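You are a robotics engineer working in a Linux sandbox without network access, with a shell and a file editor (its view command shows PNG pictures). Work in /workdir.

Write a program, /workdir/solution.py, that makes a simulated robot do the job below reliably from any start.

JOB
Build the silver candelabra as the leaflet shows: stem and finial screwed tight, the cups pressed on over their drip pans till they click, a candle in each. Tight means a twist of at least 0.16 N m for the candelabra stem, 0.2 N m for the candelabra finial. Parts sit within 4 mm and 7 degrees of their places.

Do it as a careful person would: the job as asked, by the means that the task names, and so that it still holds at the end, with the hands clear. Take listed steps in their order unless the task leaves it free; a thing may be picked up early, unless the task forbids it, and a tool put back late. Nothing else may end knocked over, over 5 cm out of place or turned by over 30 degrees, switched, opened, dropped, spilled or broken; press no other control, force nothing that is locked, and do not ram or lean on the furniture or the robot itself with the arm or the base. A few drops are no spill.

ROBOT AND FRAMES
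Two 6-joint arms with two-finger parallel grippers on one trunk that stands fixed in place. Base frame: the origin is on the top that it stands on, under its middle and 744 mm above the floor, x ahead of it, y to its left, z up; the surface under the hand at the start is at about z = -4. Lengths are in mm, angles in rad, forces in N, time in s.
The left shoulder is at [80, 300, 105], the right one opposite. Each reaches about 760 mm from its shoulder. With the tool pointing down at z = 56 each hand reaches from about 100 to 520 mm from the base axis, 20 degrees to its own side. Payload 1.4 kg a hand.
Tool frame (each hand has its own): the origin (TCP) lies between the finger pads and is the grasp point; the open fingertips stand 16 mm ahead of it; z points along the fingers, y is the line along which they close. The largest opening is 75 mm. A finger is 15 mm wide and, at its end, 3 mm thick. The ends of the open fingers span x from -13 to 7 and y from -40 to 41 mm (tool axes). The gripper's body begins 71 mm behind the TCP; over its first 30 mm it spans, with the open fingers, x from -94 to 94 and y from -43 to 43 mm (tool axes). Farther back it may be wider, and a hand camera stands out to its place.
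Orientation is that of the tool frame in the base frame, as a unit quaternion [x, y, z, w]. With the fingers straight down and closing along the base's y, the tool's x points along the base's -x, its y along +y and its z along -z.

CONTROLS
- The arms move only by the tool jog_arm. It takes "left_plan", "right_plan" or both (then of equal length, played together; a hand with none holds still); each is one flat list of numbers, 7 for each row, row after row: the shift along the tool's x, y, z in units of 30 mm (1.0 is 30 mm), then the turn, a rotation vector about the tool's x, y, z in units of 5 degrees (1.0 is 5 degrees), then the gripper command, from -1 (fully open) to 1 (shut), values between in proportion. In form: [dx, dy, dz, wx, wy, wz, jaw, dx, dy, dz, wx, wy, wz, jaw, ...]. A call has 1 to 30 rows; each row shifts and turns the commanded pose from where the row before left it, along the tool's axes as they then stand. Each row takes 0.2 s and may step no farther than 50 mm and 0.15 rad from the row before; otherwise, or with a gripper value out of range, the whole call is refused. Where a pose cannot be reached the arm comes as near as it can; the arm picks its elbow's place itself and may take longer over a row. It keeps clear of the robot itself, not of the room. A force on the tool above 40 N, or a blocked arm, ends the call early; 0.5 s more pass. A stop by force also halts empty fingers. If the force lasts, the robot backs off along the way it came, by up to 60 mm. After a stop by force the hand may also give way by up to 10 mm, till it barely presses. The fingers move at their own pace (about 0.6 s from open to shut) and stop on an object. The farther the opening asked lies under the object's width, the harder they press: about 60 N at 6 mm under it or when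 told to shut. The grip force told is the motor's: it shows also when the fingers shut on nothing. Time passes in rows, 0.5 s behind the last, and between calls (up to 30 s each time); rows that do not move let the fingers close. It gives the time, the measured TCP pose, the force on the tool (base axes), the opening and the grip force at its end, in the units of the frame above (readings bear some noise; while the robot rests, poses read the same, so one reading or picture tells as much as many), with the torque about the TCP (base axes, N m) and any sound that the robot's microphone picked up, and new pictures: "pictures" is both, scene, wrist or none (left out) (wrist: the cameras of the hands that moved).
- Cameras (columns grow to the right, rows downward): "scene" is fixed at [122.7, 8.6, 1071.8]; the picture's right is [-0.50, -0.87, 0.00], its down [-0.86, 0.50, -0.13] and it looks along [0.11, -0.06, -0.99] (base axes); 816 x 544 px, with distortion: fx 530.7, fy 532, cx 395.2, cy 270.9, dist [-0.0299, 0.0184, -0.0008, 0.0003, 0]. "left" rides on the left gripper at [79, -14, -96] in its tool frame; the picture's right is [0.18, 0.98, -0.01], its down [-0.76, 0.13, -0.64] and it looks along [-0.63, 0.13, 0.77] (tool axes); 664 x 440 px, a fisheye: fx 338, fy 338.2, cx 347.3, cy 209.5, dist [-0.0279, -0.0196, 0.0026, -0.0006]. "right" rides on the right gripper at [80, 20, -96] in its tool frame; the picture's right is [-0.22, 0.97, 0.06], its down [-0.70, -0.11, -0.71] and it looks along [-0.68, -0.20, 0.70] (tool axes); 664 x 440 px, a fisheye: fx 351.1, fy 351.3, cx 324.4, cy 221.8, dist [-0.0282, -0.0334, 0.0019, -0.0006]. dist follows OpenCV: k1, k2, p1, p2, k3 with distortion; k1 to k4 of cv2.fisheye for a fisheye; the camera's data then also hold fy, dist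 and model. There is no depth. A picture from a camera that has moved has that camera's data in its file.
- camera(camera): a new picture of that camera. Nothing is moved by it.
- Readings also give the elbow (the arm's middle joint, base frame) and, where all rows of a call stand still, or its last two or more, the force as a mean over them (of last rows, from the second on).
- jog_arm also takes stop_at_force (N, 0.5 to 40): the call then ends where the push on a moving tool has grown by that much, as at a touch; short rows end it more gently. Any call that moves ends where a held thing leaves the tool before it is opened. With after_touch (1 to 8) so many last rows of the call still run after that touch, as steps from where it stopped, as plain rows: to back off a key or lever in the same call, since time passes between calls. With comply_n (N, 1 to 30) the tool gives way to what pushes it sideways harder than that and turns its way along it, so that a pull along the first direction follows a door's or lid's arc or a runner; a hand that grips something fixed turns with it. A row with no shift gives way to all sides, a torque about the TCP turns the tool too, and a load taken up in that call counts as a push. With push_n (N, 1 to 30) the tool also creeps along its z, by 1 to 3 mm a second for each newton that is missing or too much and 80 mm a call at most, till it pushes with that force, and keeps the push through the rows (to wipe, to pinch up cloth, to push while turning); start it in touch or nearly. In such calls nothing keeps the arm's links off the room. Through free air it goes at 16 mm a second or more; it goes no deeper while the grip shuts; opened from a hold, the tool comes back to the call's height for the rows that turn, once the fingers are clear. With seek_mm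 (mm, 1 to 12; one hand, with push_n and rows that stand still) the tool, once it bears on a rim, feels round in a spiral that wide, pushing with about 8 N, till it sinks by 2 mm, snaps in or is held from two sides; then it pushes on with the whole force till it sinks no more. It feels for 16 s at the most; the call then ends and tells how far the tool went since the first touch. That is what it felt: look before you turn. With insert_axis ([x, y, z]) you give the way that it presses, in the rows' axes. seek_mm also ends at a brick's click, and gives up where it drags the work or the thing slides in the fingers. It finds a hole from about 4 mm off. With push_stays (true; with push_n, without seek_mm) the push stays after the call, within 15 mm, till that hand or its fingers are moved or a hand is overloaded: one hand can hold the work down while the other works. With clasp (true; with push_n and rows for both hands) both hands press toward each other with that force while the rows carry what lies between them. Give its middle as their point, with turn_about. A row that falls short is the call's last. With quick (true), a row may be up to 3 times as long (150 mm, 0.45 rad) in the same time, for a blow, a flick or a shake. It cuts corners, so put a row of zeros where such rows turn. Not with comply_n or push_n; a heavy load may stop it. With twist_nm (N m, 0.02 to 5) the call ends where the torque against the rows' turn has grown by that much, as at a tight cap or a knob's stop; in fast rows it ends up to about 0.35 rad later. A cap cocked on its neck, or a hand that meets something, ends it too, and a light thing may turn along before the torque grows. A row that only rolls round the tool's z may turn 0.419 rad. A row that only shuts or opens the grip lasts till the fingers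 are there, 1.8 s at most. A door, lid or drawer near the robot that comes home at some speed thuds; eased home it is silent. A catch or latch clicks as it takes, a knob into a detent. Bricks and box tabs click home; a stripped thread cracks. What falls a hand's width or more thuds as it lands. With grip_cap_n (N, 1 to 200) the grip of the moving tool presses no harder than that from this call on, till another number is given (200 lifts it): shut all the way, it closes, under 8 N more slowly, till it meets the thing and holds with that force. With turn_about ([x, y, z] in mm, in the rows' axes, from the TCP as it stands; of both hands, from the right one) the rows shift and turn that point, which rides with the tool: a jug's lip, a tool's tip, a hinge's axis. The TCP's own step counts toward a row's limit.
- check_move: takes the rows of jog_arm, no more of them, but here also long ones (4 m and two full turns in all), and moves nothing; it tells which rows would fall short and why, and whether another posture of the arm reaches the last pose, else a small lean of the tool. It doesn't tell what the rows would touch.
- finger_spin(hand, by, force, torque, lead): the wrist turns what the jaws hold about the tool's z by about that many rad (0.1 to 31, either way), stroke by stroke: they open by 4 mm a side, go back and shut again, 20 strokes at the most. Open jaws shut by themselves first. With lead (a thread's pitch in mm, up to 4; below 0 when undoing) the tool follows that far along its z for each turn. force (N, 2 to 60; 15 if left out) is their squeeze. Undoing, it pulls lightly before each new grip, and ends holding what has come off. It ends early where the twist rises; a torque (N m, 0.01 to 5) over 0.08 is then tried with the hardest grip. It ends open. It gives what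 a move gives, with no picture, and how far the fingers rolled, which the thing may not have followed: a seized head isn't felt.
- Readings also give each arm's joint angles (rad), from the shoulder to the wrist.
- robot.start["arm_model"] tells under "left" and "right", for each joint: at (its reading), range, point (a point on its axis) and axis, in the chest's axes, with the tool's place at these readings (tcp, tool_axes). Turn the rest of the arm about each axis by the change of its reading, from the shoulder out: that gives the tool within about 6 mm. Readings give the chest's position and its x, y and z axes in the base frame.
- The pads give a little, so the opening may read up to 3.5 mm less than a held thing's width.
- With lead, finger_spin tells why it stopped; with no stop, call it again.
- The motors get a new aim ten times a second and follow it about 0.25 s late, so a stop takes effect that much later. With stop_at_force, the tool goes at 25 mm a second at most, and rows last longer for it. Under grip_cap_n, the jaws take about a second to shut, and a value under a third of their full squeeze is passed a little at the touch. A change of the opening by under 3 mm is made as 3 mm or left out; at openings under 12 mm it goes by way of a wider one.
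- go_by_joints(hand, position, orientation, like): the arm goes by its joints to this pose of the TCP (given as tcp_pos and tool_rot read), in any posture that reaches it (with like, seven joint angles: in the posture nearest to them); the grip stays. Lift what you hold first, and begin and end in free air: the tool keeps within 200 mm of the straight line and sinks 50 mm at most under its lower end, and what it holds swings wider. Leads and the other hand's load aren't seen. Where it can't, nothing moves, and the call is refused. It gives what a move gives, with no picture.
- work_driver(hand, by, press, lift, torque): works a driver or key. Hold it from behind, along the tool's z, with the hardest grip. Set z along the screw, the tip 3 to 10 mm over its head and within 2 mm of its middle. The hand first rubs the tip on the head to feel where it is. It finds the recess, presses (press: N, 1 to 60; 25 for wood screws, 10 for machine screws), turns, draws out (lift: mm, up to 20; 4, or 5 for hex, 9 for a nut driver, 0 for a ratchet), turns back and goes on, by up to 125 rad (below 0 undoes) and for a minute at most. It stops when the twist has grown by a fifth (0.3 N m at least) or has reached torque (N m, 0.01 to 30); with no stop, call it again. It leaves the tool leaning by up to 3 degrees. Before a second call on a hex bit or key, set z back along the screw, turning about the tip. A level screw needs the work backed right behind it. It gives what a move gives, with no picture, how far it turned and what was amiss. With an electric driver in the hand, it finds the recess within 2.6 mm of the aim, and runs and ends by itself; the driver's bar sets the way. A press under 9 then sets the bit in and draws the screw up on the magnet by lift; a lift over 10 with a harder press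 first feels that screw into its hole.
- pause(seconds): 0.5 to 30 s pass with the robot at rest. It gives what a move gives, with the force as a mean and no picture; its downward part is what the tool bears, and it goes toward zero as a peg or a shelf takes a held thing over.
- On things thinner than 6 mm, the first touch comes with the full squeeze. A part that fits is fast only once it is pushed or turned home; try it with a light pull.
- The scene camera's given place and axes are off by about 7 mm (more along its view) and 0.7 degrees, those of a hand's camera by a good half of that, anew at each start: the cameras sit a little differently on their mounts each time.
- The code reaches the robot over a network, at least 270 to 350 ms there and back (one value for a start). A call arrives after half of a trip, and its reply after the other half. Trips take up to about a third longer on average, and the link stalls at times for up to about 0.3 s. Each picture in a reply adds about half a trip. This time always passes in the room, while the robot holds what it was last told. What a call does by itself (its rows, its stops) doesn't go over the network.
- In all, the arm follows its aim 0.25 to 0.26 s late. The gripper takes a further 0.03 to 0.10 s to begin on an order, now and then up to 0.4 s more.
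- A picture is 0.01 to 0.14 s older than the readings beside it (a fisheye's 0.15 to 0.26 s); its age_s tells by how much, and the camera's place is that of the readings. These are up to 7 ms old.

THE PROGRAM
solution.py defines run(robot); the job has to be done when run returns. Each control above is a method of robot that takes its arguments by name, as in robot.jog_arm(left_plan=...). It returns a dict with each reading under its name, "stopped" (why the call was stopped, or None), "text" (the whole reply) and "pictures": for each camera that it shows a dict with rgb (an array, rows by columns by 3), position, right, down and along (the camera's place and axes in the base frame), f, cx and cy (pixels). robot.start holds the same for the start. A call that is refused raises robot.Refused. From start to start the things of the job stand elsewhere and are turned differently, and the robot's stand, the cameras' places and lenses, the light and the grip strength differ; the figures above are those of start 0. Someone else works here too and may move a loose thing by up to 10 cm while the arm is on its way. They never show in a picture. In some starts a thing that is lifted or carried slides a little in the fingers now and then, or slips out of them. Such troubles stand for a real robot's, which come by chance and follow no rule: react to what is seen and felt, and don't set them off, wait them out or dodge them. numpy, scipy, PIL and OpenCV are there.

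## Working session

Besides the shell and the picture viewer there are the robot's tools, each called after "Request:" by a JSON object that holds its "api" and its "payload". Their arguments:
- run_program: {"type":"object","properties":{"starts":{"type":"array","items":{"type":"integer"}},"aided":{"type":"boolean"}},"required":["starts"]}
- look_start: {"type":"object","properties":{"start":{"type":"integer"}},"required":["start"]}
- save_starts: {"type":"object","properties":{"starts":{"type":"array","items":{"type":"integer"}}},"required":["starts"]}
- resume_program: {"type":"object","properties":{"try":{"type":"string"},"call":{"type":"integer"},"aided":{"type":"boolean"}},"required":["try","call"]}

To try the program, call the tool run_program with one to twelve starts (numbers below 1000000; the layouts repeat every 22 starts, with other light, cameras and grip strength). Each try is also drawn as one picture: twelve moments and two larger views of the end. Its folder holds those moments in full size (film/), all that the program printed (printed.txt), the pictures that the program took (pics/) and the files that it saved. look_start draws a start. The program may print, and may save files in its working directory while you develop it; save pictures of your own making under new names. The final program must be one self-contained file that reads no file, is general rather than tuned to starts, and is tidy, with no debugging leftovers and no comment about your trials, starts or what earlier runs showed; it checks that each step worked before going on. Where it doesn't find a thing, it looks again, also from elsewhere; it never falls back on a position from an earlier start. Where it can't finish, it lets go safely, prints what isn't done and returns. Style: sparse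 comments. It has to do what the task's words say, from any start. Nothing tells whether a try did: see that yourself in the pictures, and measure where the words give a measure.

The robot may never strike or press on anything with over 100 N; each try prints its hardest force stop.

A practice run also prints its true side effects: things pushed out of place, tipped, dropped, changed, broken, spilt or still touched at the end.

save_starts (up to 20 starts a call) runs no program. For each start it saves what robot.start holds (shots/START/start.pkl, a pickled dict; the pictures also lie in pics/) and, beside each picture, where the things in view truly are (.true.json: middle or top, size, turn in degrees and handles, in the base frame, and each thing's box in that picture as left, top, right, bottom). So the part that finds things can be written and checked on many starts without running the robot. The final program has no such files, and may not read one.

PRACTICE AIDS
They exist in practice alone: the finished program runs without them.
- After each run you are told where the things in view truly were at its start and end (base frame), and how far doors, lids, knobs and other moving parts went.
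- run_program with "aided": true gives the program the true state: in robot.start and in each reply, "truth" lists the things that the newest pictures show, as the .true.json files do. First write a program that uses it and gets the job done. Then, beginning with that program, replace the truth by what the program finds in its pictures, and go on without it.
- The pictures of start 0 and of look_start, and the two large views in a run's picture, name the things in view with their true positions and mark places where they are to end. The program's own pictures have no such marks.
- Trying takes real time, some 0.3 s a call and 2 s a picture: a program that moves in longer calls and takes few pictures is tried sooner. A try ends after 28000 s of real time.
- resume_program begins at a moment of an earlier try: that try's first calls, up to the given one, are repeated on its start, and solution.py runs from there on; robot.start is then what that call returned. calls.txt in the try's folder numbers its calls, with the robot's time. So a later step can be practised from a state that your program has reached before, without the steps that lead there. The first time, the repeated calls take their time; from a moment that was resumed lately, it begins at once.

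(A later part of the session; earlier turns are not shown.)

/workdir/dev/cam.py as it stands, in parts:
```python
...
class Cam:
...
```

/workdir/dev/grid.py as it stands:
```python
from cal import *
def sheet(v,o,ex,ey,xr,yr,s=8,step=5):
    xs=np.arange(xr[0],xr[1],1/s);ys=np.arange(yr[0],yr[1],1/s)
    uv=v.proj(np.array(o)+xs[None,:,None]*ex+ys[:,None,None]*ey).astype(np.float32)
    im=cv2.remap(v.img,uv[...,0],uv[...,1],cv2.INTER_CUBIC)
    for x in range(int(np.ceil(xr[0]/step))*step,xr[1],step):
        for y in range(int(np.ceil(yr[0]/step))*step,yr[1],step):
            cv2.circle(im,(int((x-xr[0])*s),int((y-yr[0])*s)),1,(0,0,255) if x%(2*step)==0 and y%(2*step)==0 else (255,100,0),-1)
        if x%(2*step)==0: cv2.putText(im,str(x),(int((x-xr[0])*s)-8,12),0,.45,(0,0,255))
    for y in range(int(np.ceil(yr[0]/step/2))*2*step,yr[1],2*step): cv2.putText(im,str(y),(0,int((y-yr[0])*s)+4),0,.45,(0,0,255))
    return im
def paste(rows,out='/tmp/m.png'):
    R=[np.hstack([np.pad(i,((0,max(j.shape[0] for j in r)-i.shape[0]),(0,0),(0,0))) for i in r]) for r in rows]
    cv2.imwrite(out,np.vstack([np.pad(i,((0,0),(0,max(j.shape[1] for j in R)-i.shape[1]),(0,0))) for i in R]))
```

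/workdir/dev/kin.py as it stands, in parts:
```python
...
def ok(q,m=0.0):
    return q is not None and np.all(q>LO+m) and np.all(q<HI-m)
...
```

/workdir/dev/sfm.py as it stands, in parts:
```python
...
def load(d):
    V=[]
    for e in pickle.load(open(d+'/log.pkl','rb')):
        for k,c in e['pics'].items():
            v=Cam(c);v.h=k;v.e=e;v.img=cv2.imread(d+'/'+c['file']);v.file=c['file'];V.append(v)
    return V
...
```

View /tmp/m.png

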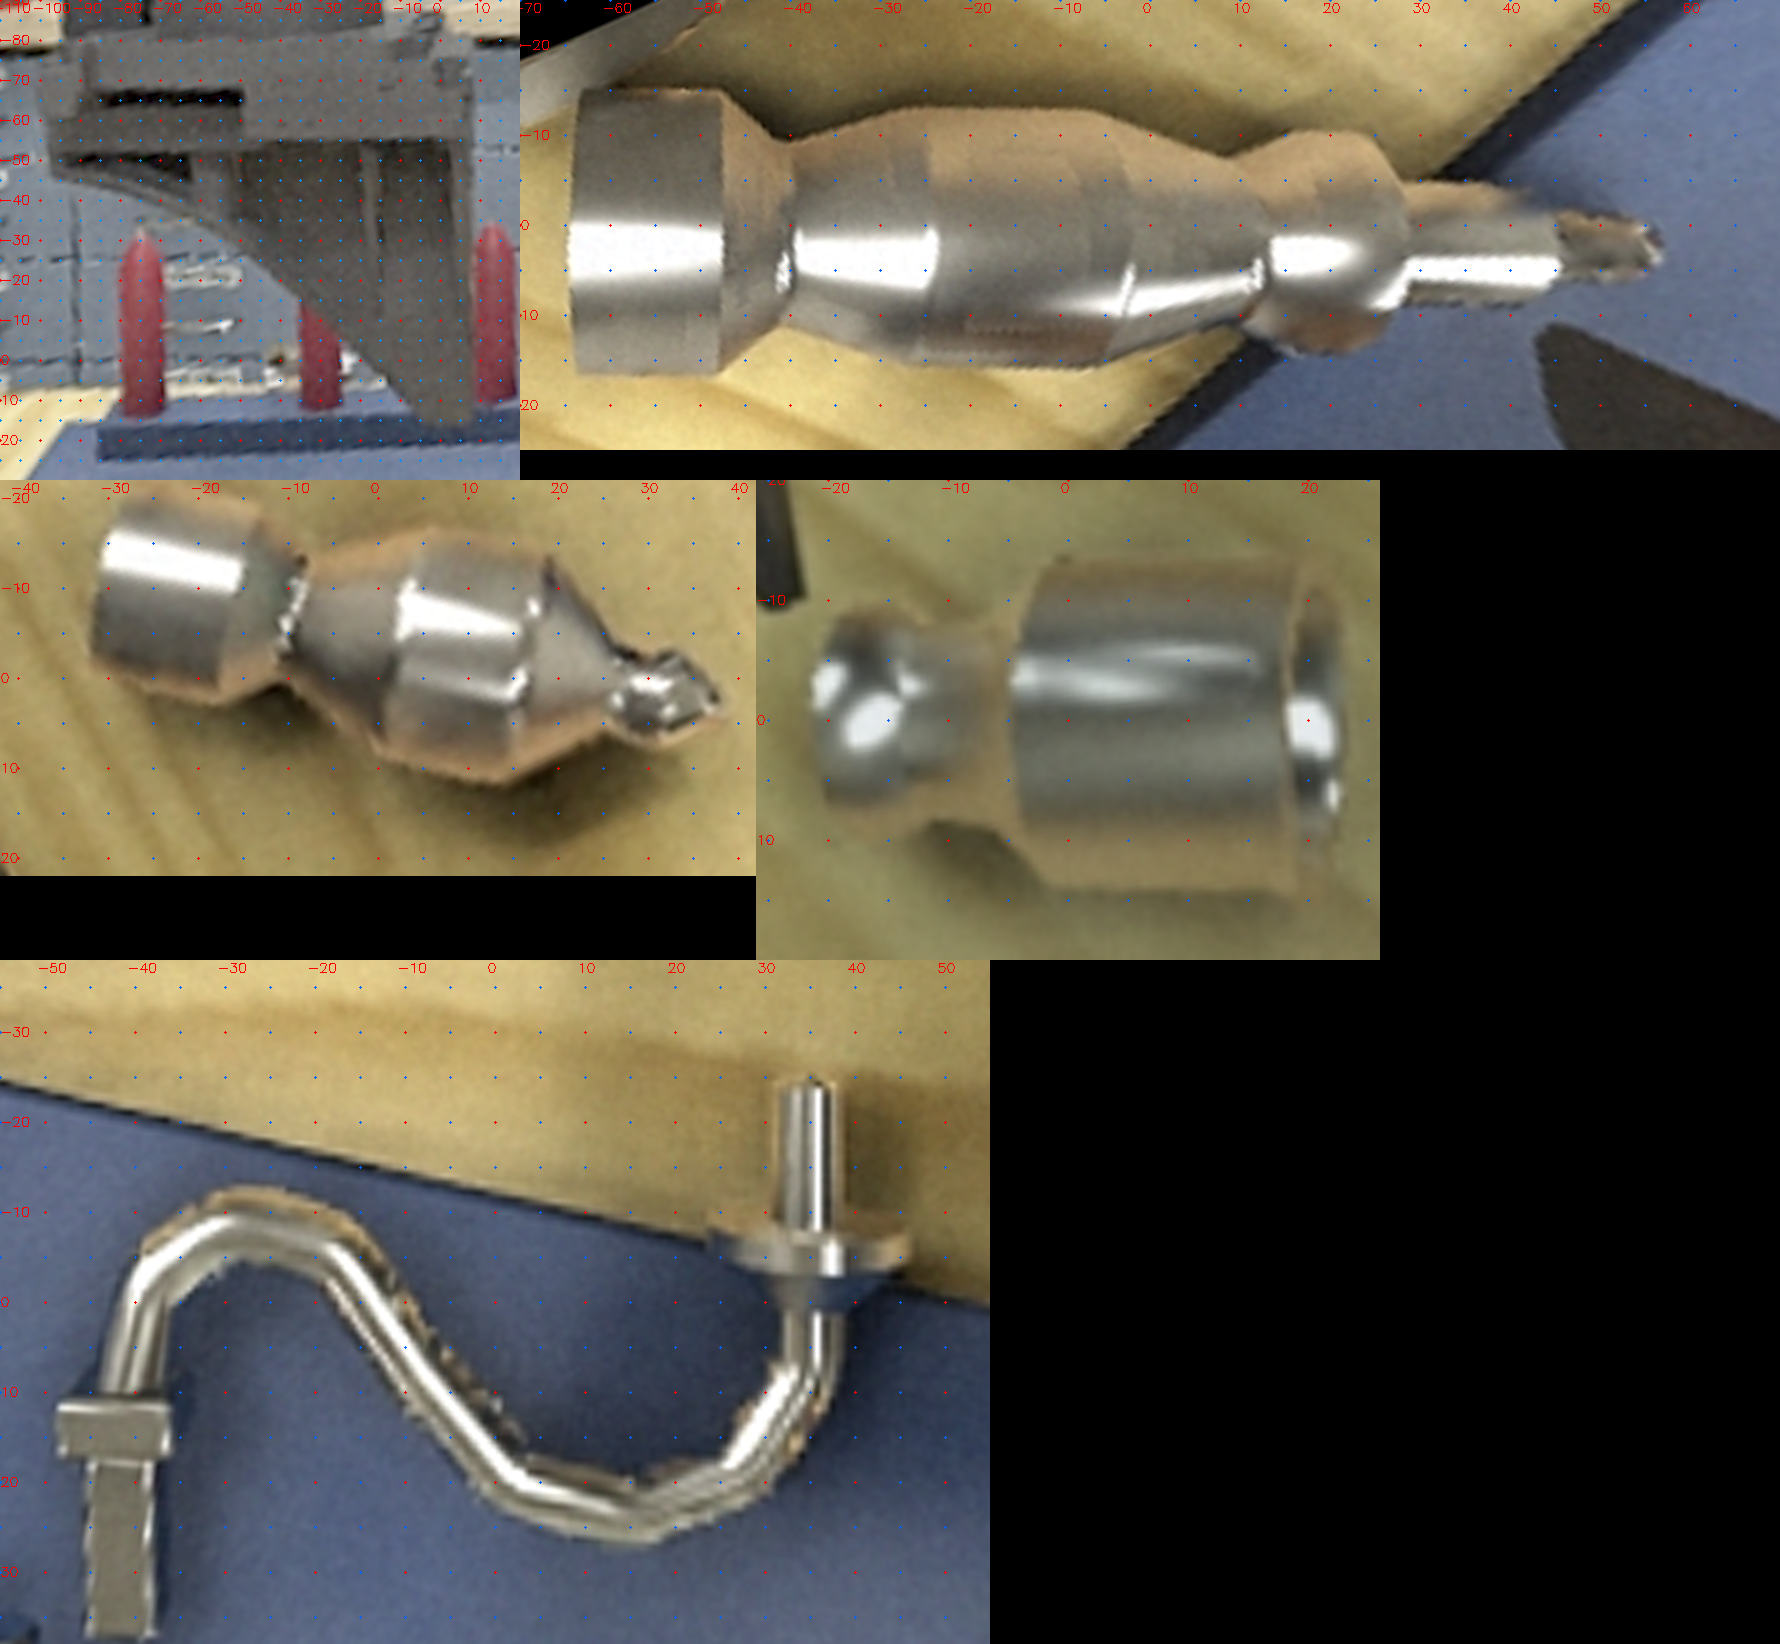

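```bash
mkdir -p /workdir/src; cd /workdir; cp /tmp/V0.pkl dev/V0.pkl
cat > src/00_head.py <<'E'
"""Builds the candelabra: stem, hub, finial, arms, drip pans, cups, candles."""
import cv2
import numpy as np
from scipy import ndimage
from scipy.spatial.transform import Rotation

DEG = np.pi / 180
UP = np.array([0.0, 0.0, 1.0])
SIDE = {"left": -1.0, "right": 1.0}


class Failed(Exception):
    """A step did not work out."""


# ---------------------------------------------------------------- geometry

def unit(v):
    v = np.asarray(v, float)
    return v / (np.linalg.norm(v, axis=-1, keepdims=True) + 1e-12)


def norm(v):
    return np.linalg.norm(v, axis=-1)


def rotation(v):
    return Rotation.from_rotvec(v).as_matrix()


def rotvec(R):
    return Rotation.from_matrix(R).as_rotvec()


def about(axis, angle):
    """Rotation matrices about the x, y or z axis (0, 1, 2)."""
    angle = np.asarray(angle, float)
    i, j = (axis + 1) % 3, (axis + 2) % 3
    R = np.zeros(angle.shape + (3, 3))
    R[..., axis, axis] = 1
    R[..., i, i] = R[..., j, j] = np.cos(angle)
    R[..., j, i] = np.sin(angle)
    R[..., i, j] = -R[..., j, i]
    return R


def frame(R=np.eye(3), p=(0, 0, 0)):
    R, p = np.asarray(R, float), np.asarray(p, float)
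    T = np.zeros(np.broadcast_shapes(R.shape[:-2], p.shape[:-1]) + (4, 4))
    T[..., :3, :3], T[..., :3, 3], T[..., 3, 3] = R, p, 1
    return T


def inv(T):
    R = np.swapaxes(T[..., :3, :3], -1, -2)
    return frame(R, -(R @ T[..., :3, 3:])[..., 0])


def apply(T, P):
    P = np.asarray(P, float)
    if P.ndim == 1:
        return T[..., :3, :3] @ P + T[..., :3, 3]
    return P @ np.swapaxes(T[..., :3, :3], -1, -2) + T[..., None, :3, 3]


def shifted(T, v):
    return frame(p=v) @ T


def turned(T, R, centre):
    return frame(R, centre - R @ centre) @ T


def between(a, b):
    """The smallest rotation that takes direction a to direction b."""
    c = np.cross(a, b)
    return rotation(unit(c) * np.arctan2(norm(c), np.dot(a, b)))


def tilt(T):
    return np.arccos(np.clip(T[..., 2, 2], -1, 1))


def heading(v):
    return np.arctan2(v[..., 1], v[..., 0])


def wrap(a, period=2 * np.pi):
    return (a + period / 2) % period - period / 2
E
cat > src/20_shapes.py <<'E'


# ---------------------------------------------------------------- shapes

class Field:
    """Signed distance to a plane figure, or distance to an open line."""
    STEP = 0.25

    def __init__(self, loops, closed=True):
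        points = np.concatenate(loops)
        self.low = points.min(0) - 8
        self.size = ((points.max(0) + 8 - self.low) / self.STEP).astype(int)
        mask = np.zeros(self.size, np.uint8)
        drawn = [np.round((a - self.low)[:, ::-1] / self.STEP).astype(np.int32) for a in loops]
        if closed:
            cv2.fillPoly(mask, drawn, 1)
        else:
            cv2.polylines(mask, drawn, False, 1)
        inside = np.maximum(cv2.distanceTransform(mask, cv2.DIST_L2, 0) - 1, 0)
        self.grid = (cv2.distanceTransform(1 - mask, cv2.DIST_L2, 0) - inside) * self.STEP

    def __call__(self, a, b):
        a, b = (a - self.low[0]) / self.STEP + 0.5, (b - self.low[1]) / self.STEP + 0.5
        i, j = np.clip(a, 0, self.size[0] - 1), np.clip(b, 0, self.size[1] - 1)
        return self.grid[i.astype(int), j.astype(int)] + np.hypot(a - i, b - j) * self.STEP


def along(a, b, step):
    n = max(1, int(round(norm(b - a) / step)))
    return a + (b - a) * ((np.arange(n) + 0.5) / n)[:, None]


def columns(*parts):
    rows = max(len(a) for a in parts if np.ndim(a) == 2)
    return np.hstack([np.broadcast_to(a, (rows, np.shape(a)[-1])) for a in parts])


# A solid is (distance function, rings, creases). A ring is centre, axis, radius and
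# slope of a round surface; a crease is point, tangent and the two faces' normals.

def lathe(profile, x=0.0, step=1.5):
    """A turned solid from its (radius, height) outline, bottom first."""
    P = np.array(profile, float)
    field = Field([np.vstack([P, P[::-1] * [-1, 1]])])
    normals = unit(np.diff(P, axis=0))[:, ::-1] * [1, -1]
    rings, creases = [], []
    for a, b, n in zip(P, P[1:], normals):
        if n[0] > 0.15:
            r, z = along(a, b, step).T
            rings.append(columns([x, 0], z[:, None], UP, r[:, None], [n[1] / n[0]]))
    for (r, z), m, n in zip(P[1:], normals, normals[1:]):
        if m @ n < np.cos(24 * DEG) and r > 1:
            t = np.linspace(0, 2 * np.pi, int(2 * np.pi * r / step) + 4, endpoint=False)
            e = np.c_[np.cos(t), np.sin(t), 0 * t]
            creases.append(columns(e * r + [x, 0, z], np.cross(UP, e), e * m[0] + UP * m[1], e * n[0] + UP * n[1]))
    return lambda X: field(np.hypot(X[..., 0] - x, X[..., 1]), X[..., 2]), rings, creases


def prism(loops, low, high, step=1.5):
    """An upright prism; outlines run anticlockwise, holes clockwise."""
    loops = [np.array(a, float) for a in loops]
    field, creases = Field(loops), []
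    for loop in loops:
        P = np.c_[loop, np.zeros(len(loop))]
        T = unit(np.roll(P, -1, 0) - P)
        N = np.cross(T, UP)
        for a, b, t, n, before in zip(P, np.roll(P, -1, 0), T, N, np.roll(N, 1, 0)):
            creases.append(columns(along(a, b, step) + UP * low, t, n, -UP))
            creases.append(columns(along(a, b, step) + UP * high, t, n, UP))
            if n @ before < 0.7:
                creases.append(columns(along(a + UP * low, a + UP * high, step), UP, n, before))

    def distance(X):
        return np.maximum(field(X[..., 0], X[..., 1]), np.maximum(low - X[..., 2], X[..., 2] - high))
    return distance, [], creases


def tube(path, radius, step=1.5):
    """A round rod along an (x, z) path."""
    path = np.array(path, float)
    field = Field([path], closed=False)
    P = np.insert(path, 1, 0, axis=1)
    rings = [columns(along(a, b, step), unit(b - a), [radius, 0]) for a, b in zip(P, P[1:])]
    return lambda X: np.hypot(field(X[..., 0], X[..., 2]), X[..., 1]) - radius, rings, []


def square(half, x=0.0):
    return np.array([[1, -1], [1, 1], [-1, 1], [-1, -1]]) * half + [x, 0]


def arc(radius, start, end, count):
    t = np.linspace(start, end, count) * DEG
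    return radius * np.c_[np.cos(t), np.sin(t)]


class Shape:
    def __init__(self, *solids):
        self.fields = [s[0] for s in solids]
        self.rings = np.vstack([np.zeros((0, 8))] + [r for s in solids for r in s[1]])
        creases = np.vstack([c for s in solids for c in s[2]])
        self.creases = creases[self.distance(creases[:, :3]) > -0.6]
        c, a, r = self.rings[:, :3], self.rings[:, 3:6], self.rings[:, 6:7]
        skin = [c + r * (np.cos(t) * np.cross(a, [0, 1, 0]) + [0, np.sin(t), 0]) for t in np.arange(16) * np.pi / 8]
        self.skin = np.vstack(skin + [self.creases[:, :3]])
        self.sparse = self.skin[np.unique(np.round(self.skin / 6), axis=0, return_index=True)[1]]
        self.centre = (self.skin.min(0) + self.skin.max(0)) / 2
        self.radius = norm(self.skin - self.centre).max()

    def distance(self, X):
        return np.min([f(X) for f in self.fields], axis=0)

    def hides(self, P, eye, slack=-0.35):
        """Which of the points lie behind this shape as seen from the eye."""
        d = unit(eye - P)
        nearest = ((self.centre - P) * d).sum(1)
        close = (norm(P + d * nearest[:, None] - self.centre) < self.radius + 2) & (nearest > -self.radius)
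        t = np.maximum(nearest[close, None] - self.radius, 1) + np.arange(0, 2 * self.radius, 1.5)
        close[close] = self.distance(P[close, None] + d[close, None] * t[..., None]).min(1) < slack
        return close

    def edges(self, eye, thin=1):
        """Visible outline and crease points, with their tangents and weights."""
        rings, creases = self.rings[::thin], self.creases[::thin]
        c, a, r, s = rings[:, :3], rings[:, 3:6], rings[:, 6:7], rings[:, 7:8]
        height = ((eye - c) * a).sum(1, keepdims=True)
        across = eye - c - height * a
        cos = (r - s * height) / (norm(across)[:, None] + 1e-9)
        has = np.abs(cos[:, 0]) < 0.98
        sin = np.sqrt(np.maximum(1 - cos ** 2, 0))
        P, T = [], []
        for sign in (-1, 1):
            e = cos * unit(across) + sign * sin * np.cross(a, unit(across))
            P.append((c + r * e)[has])
            T.append(unit(a - s * e)[has])
        look = unit(eye - creases[:, :3])
        m, n = creases[:, 6:9], creases[:, 9:]
        fm, fn = (m * look).sum(1), (n * look).sum(1)
        seen = np.maximum(fm, fn) > 0
        inner = np.where((m * n).sum(1) < 0.6, 0.7, 0.35)
        weight = np.r_[np.ones(2 * has.sum()), np.where(fm * fn < 0, 1, inner)[seen]]
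        P, T = np.vstack(P + [creases[seen, :3]]), np.vstack(T + [creases[seen, 3:6]])
        free = ~self.hides(P, eye)
        return P[free], T[free], weight[free]
E
cat > src/30_fit.py <<'E'


# ---------------------------------------------------------------- fitting shapes to pictures

def edge_profiles(view, P, T, reach):
    """How much of an edge there is at each step across the projected model edges."""
    uv = view.project(P)
    tangent = view.project(P + 0.5 * T) - uv
    length = norm(tangent) * norm(P - view.eye) / (0.5 * view.f[0])
    n = unit(tangent)[:, ::-1] * [1, -1]
    t = np.arange(-reach, reach + 0.01, 0.5)
    at = (uv[:, None] + n[:, None] * t[:, None]).astype(np.float32)
    S = cv2.remap(view.tensor(), at[..., 0], at[..., 1], cv2.INTER_LINEAR)
    aligned = S[..., 1] * (n[:, :1] ** 2 - n[:, 1:] ** 2) + S[..., 2] * 2 * n[:, :1] * n[:, 1:]
    g = cv2.GaussianBlur(np.sqrt(np.maximum(S[..., 0] + aligned, 0) / 2), (5, 1), 1.0)
    before, after = np.roll(g, 1, 1), np.roll(g, -1, 1)
    peak = (g > before) & (g >= after)
    peak[:, :2] = peak[:, -2:] = False
    i, j = np.nonzero(peak)
    top, a, b = g[i, j], before[i, j], after[i, j]
    place = 2 * (j + (a - b) / (2 * (a + b - 2 * top)))
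    strength = np.clip(aligned[i, j] / (S[i, j, 0] + 1e-9), 0, 1) ** 3 * top ** 1.5 / (top ** 1.5 + 1)
    peaks = np.zeros((len(P), 2 * len(t) - 1), np.float32)
    peaks[i, np.round(place).astype(int)] = strength
    return peaks, n, length, S[:, len(t) // 2, 3] > 0.5


def spread(peaks, sigma):
    """Each peak widened to a bell of that many pixels."""
    out = peaks.copy()
    for k in range(1, min(int(10 * sigma) + 1, peaks.shape[1])):
        bell = peaks * np.float32(np.exp(-0.5 * (k / 4 / sigma) ** 2))
        np.maximum(out[:, k:], bell[:, :-k], out=out[:, k:])
        np.maximum(out[:, :-k], bell[:, k:], out=out[:, :-k])
    return out


def visible_edges(view, bodies, others=(), thin=1):
    """Edges of the (shape, pose) bodies that the view can see."""
    found = []
    for k, (shape, pose) in enumerate(bodies):
        P, T, w = shape.edges(apply(inv(pose), view.eye), thin)
        P, T = apply(pose, P), T @ pose[:3, :3].T
        for m, (other, where) in enumerate([*bodies, *others]):
            if m != k:
                back = inv(where)
                free = ~other.hides(apply(back, P), apply(back, view.eye), -0.35 if m < len(bodies) else 1.0)
                P, T, w = P[free], T[free], w[free]
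        found.append((P, T, w))
    return [np.concatenate(a) for a in zip(*found)]


def displaced(pose, d, centre):
    return shifted(turned(pose, rotation(d[3:]), centre), d[:3])


def freedom(shift, turn, axes=np.eye(3)):
    """Likely errors of a pose: mm along and degrees about the axes."""
    sigma = np.r_[np.broadcast_to(shift, 3), np.broadcast_to(turn, 3) * DEG]
    return (np.kron(np.eye(2), axes) * sigma)[:, sigma > 0]


def fit(views, group, pose, free, others=(), centre=None, stages=(2.0, 1.2, 0.8, 0.7), thin=1):
    """Fits a rigid group of (shape, offset) to the views. Returns the pose and a score of 0 to 1."""
    if isinstance(group, Shape):
        group = [(group, np.eye(4))]
    if centre is None:
        centre = np.mean([apply(offset, shape.centre) for shape, offset in group], axis=0)
    rng, size = np.random.default_rng(0), free.shape[1]
    x, score = np.zeros(size), 0.0
    for stage, sigma in enumerate(stages):
        now = displaced(pose, free @ x, apply(pose, centre))
        reach = (24, 10, 6)[min(stage, 2)] if size else 4
        tables, rates, weights = [], [], []
        for view in views:
            bodies = [(shape, now @ offset) for shape, offset in group]
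            P, T, w = visible_edges(view, bodies, [*others, *view.clutter], thin * (2 if sigma > 1 else 1))
            if not len(P):
                continue
            peaks, n, length, seen = edge_profiles(view, P, T, reach)
            grad = np.stack([((view.project(P + e / 2) - view.project(P - e / 2)) * n).sum(1) for e in np.eye(3)], 1)
            tables.append(peaks[seen])
            rates.append((np.c_[grad, np.cross(P - apply(now, centre), grad)] @ free)[seen])
            weights.append((w * np.minimum(length, 1))[seen])
        if sum(map(len, weights)) < 8:
            return pose, 0.0
        table, J, w = spread(np.vstack(tables), sigma), np.vstack(rates), np.concatenate(weights)
        w, J = (w / w.sum()).astype(np.float32), (4 * J.T).astype(np.float32)
        first = np.arange(len(w), dtype=np.int32) * table.shape[1]

        def support(steps):
            at = np.clip(steps.astype(np.float32) @ J + (4 * reach + 0.5), 0, 8 * reach).astype(np.int32)
            return table.ravel()[at + first] @ w

        # An annealed swarm, whose steps move the edges by about the same amount in all directions.
        swarm = np.zeros((1, size))
        stiffness = (J * w) @ J.T / 16
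        for pixels in np.geomspace(reach / 4, sigma / 10, 9) if size else ():
            shake = np.linalg.cholesky(np.linalg.inv(stiffness / pixels ** 2 + np.eye(size) * reach / 4 / pixels))
            trial = swarm[rng.integers(len(swarm), size=500)] + rng.standard_normal((500, size)) @ shake.T
            trial = np.vstack([swarm, trial])
            swarm = trial[np.argsort(0.003 * ((trial + x) ** 2).sum(1) - support(trial))[:25]]
        x, score = x + swarm[0], float(support(swarm[:1])[0])
    return displaced(pose, free @ x, apply(pose, centre)), score


def evidence(views, group, pose, others=()):
    return fit(views, group, pose, np.zeros((6, 0)), others, stages=(0.8,))[1]
E
cat > dev/lib.py <<'E'
import sys,pickle,time,glob;sys.path.insert(0,'/workdir/dev')
for f in ('00_head','20_shapes','30_fit'): exec(open(f'/workdir/src/{f}.py').read())
np.set_printoptions(precision=2,suppress=True,linewidth=170)
import cam
from grid import paste
def tensor(s):
    if not hasattr(s,'_t'):
        L=np.log(s.img.astype(np.float32)+25)
        lum=cv2.GaussianBlur(L.mean(-1),(0,0),.6);ch=cv2.GaussianBlur(np.dstack([L[...,2]-L[...,1],L[...,0]-L[...,1]]),(0,0),1.0)*np.float32([5,2.5])
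        C=np.dstack([lum,ch])/0.04
        gx=cv2.Scharr(C,cv2.CV_32F,1,0)/32;gy=cv2.Scharr(C,cv2.CV_32F,0,1)/32
        xx,yy,xy=(gx*gx).sum(-1),(gy*gy).sum(-1),(gx*gy).sum(-1)
        s._t=(np.dstack([xx+yy,xx-yy,2*xy,np.ones_like(xx)])*s.ok[...,None]).astype(np.float32)
    return s._t
cam.Cam.tensor=tensor;cam.Cam.project=cam.Cam.proj;cam.Cam.eye=property(lambda s:s.p);cam.Cam.clutter=[]
def overlay(v,bodies,n=390,half=None,P0=None,others=()):
    P,T,w=visible_edges(v,bodies,others)
    if P0 is None: P0=(P.min(0)+P.max(0))/2
    z=unit(P0-v.eye);x=unit(np.cross(z,v.R[:,1]));y=np.cross(z,x);Dd=norm(P0-v.eye)
    Q=P-v.eye;q=np.c_[Q@x,Q@y]*(Dd/(Q@z))[:,None]
    half=half or np.abs(q).max()*1.1
    g=np.linspace(-half,half,n);uv=v.project(P0+g[None,:,None]*x+g[:,None,None]*y).astype(np.float32)
    im=cv2.remap(v.img,uv[...,0],uv[...,1],cv2.INTER_CUBIC)
    for a,b in zip((q/half+1)/2*(n-1),w): cv2.circle(im,tuple(np.round(a*8).astype(int)),6,(0,0,255) if b==1 else (0,200,0),-1,cv2.LINE_AA,3)
    return im
E
cat > dev/shapefit.py <<'E'
from lib import *
V={v.file[:-4]:v for v in pickle.load(open('/workdir/dev/V0.pkl','rb'))}
def hub(p):
    R,ri,w,L,c,s,H=p;a=np.degrees(np.arcsin(w/R))
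    q=np.vstack([[[L,-w],[L,w]],arc(R,a,90-a,4)]);rot=[about(2,k*np.pi/2)[:2,:2].T for k in range(4)]
    return Shape(prism([np.vstack([q@r for r in rot]),arc(ri,345,0,24)]+[square(s,c)[::-1]@r for r in rot],0,H))
M=dict(
stem=(lambda p:Shape(lathe([(0,0),(p[0],0),(p[0],p[1]),(p[2],p[3]),(p[4],p[5]),(p[4],p[6]),(p[7],p[8]),(p[9],p[10]),(p[9],p[11]),(p[12],p[11]),(p[12],p[13]),(p[14],p[13]),(p[14],p[15]-1),(p[14]-1,p[15]),(0,p[15])])),[16,14,10,21,14.2,34,56,9,70,12,78,84,6.6,105,4,119]),
finial=(lambda p:Shape(lathe([(0,0),(p[0],0),(p[0],p[1]),(p[2],p[3]),(p[4],p[5]),(p[6],p[7]),(p[8],p[9]),(p[10],p[11]),(0,p[12])])),[11,15,7,22,13,34,13.5,47,4,59,5.5,63,68]),
cup=(lambda p:Shape(lathe([(0,0),(p[0],0),(p[1],p[2]),(p[3],p[4]),(p[5],p[6]),(p[7],p[8]),(p[7],p[9]),(p[10],p[11]),(p[12],p[11]),(10.5,p[11]-2),(10.5,20),(0,20)])),[7.5,9,4,8,7,8,11,13.5,17,36,14.2,38,11.5]),
arm=(lambda p:Shape(prism([square(p[0])],-p[1],1),prism([square(p[2])],0,p[3]),tube([(0,4)]+list(np.reshape(p[12:-1],(-1,2)))+[(p[5],p[-1]),(p[5],20)],p[4]),lathe([(0,p[6]),(p[4],p[6]),(p[7],p[8]),(p[7],p[9]),(p[10],p[9]),(p[10],p[11]),(0,p[11])],p[5])),[3.5,18,6,5,3.6,75,16,11,22,25,3.5,42, 2,19,10,26.5,22,25,31,12,41,-1,54,-5.5,67,-1,9]),
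hub=(hub,[14,7,6.5,28,21.5,4,22]),
foot=(lambda p:Shape(lathe([(0,0),(p[0],0),(p[0],p[1]),(p[2],p[3]),(p[4],p[5]),(p[6],p[7]),(p[8],p[9]),(p[10],p[11]),(p[10],p[12]),(p[13],p[12]),(p[13],p[14]-1),(p[13]-1,p[14]),(0,p[14])],step=2)),[70,4,64,5,61,10,32,19,15,29,16,31,35,4,47]),
pan=(lambda p:Shape(lathe([(p[0],0),(p[1],0),(p[2],p[3]),(p[2],11),(p[4],11),(p[4],p[5]),(p[1],p[6]),(p[0],p[6]),(p[0],0)])),[4,10,26,5,24.5,6,2]),
candle=(lambda p:Shape(lathe([(0,0),(p[0],0),(p[0],p[1]),(p[2],p[3]),(.8,p[3]),(.8,p[4]),(0,p[4])])),[10,72,3,86,94]))
def ly(c,az,t,s): R=about(2,az*DEG)@about(1,t*DEG);return frame(R,c-R@s.centre)
def armp(c,yaw,r,s): R=about(2,yaw*DEG)@about(0,r*DEG);return frame(R,c-R@s.centre)
INIT=dict(stem=lambda s:[ly([441,84,11],117,91,s)],finial=lambda s:[ly([158,278,9],-22,85,s)],cup=lambda s:[ly([227,-52,8],-56,85,s),ly([183,-120,9],-122,85,s)],
 arm=lambda s:[armp([220,199,11],-106,82,s),armp([308,127,9],5,97,s)],hub=lambda s:[frame(about(2,-159*DEG),[129,-17,-4])],foot=lambda s:[frame(p=[420,-33,-4])],pan=lambda s:[frame(p=[302,-203,12]),frame(p=[382,-200,12])],candle=lambda s:[frame(p=[307,-355,4])])
if __name__=='__main__':
  rows=[]
  for name in sys.argv[2:]:
    mk,p=M[name];p=np.array(p,float);s=mk(p);Ts=INIT[name](s);Vs=[]
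    for T in Ts:
        c=apply(T,s.centre);W=[]
        for v in V.values():
            uv=v.project(c).astype(int)
            if v.h!='scene' and 20<uv[0]<640 and 10<uv[1]<330 and v.ok[uv[1],uv[0]] and v.wood.mean()>.08 and v.R[2,2]<-.3: W.append(v)
        Vs.append(sorted(W,key=lambda v:norm(v.eye-c))[:6])
    fr=lambda a,b:freedom([a,a,0],0) if name in('foot','candle') else freedom(a,b)
    t=time.time();r=[fit(W,s,T,freedom(4,5) if name not in('foot','candle') else fr(4,0)) for W,T in zip(Vs,Ts)];Ts=[a for a,b in r];print(name,[b for a,b in r],time.time()-t)
    sc=lambda s,sg:sum(fit(W,s,T,np.zeros((6,0)),stages=(sg,))[1] for W,T in zip(Vs,Ts))
    for st in [1.5,.8,.5,.25,.25][:int(sys.argv[1])]:
        for i in range(len(p)):
            xs=np.array([-2,-1,0,1,2])*st*(.5 if p[i]<15 else 1);ys=[]
            for x in xs:
                q=p.copy();q[i]+=x;ys.append(sc(mk(q),.9)-.001*abs(x))
            p[i]+=xs[np.argmax(ys)]
        s=mk(p);r=[fit(W,s,T,fr(2,2)) for W,T in zip(Vs,Ts)];Ts=[a for a,b in r]
    print(name,[round(b,3) for a,b in r],p.round(2).tolist(),[(apply(T,s.centre),tilt(T)/DEG) for T in Ts])
    rows.append([overlay(v,[(s,Ts[0])],480) for v in Vs[0][:4]])
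  paste(rows,f'/tmp/m_{sys.argv[2]}.png')
E
export OMP_NUM_THREADS=1; cd dev; python3 shapefit.py 5 stem finial cup foot & python3 shapefit.py 5 arm hub pan candle; wait
```

```text
stem [0.3557773232460022] 0.34240293502807617
stem [0.405] [16.0, 14.0, 10.38, 22.0, 14.2, 34.25, 55.75, 9.0, 70.8, 12.38, 79.0, 84.0, 6.88, 103.65, 3.5, 118.2] [(array([444.34,  81.81,  11.15]), np.float64(90.87109965457526))]
finial [0.08884637802839279] 0.3074667453765869
finial [0.12] [10.88, 11.2, 6.6, 25.25, 12.88, 34.0, 12.5, 47.0, 3.48, 58.75, 4.45, 63.25, 67.2] [(array([157.97, 281.73,   8.22]), np.float64(88.24211189514973))]
cup [0.2594670355319977, 0.08096849918365479] 0.4271688461303711
cup [0.31, 0.125] [5.6, 9.5, 3.48, 8.4, 6.88, 8.75, 10.9, 13.5, 17.0, 34.5, 14.82, 38.0, 11.35] [(array([227.83, -54.03,   9.63]), np.float64(75.8982633123318)), (array([ 177.56, -118.16,    4.76]), np.float64(81.09346251244257))]
foot [0.17530417442321777] 0.39505434036254883
foot [0.273] [70.0, 4.78, 68.05, 5.5, 64.0, 9.85, 32.0, 20.6, 14.9, 29.0, 14.48, 30.75, 34.75, 2.7, 46.2] [(array([424.39, -33.67,  19.1 ]), np.float64(0.0))]
arm [0.25719550251960754, 0.26767081022262573] 0.5687401294708252
arm [0.314, 0.295] [3.38, 18.5, 3.2, 3.1, 3.6, 75.0, 15.2, 11.12, 25.0, 25.0, 2.75, 41.2, 1.38, 19.0, 9.75, 26.75, 22.0, 23.7, 31.0, 11.75, 41.25, -1.62, 54.8, -6.12, 67.75, -1.12, 10.0] [(array([224.71, 196.18,  11.31]), np.float64(84.6569383976621)), (array([313.76, 125.67,   9.27]), np.float64(98.18869215205454))]
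hub [0.296123206615448] 0.2902829647064209
hub [0.498] [13.75, 7.28, 7.5, 27.75, 20.55, 4.12, 22.0] [(array([132.02, -16.45,   6.9 ]), np.float64(0.05553239793822832))]
pan [0.4133763909339905, 0.4708515405654907] 0.3712491989135742
pan [0.516, 0.561] [4.25, 10.0, 24.4, 6.05, 26.0, 5.48, 2.75] [(array([ 302.79, -203.81,   17.29]), np.float64(1.3215256207924775)), (array([ 383.49, -202.5 ,   16.29]), np.float64(1.7831444203159903))]
candle [0.3333834409713745] 0.2216322422027588
candle [0.409] [9.88, 78.6, 0.95, 87.6, 89.4] [(array([ 306.14, -356.29,   48.25]), np.float64(0.0))]
```

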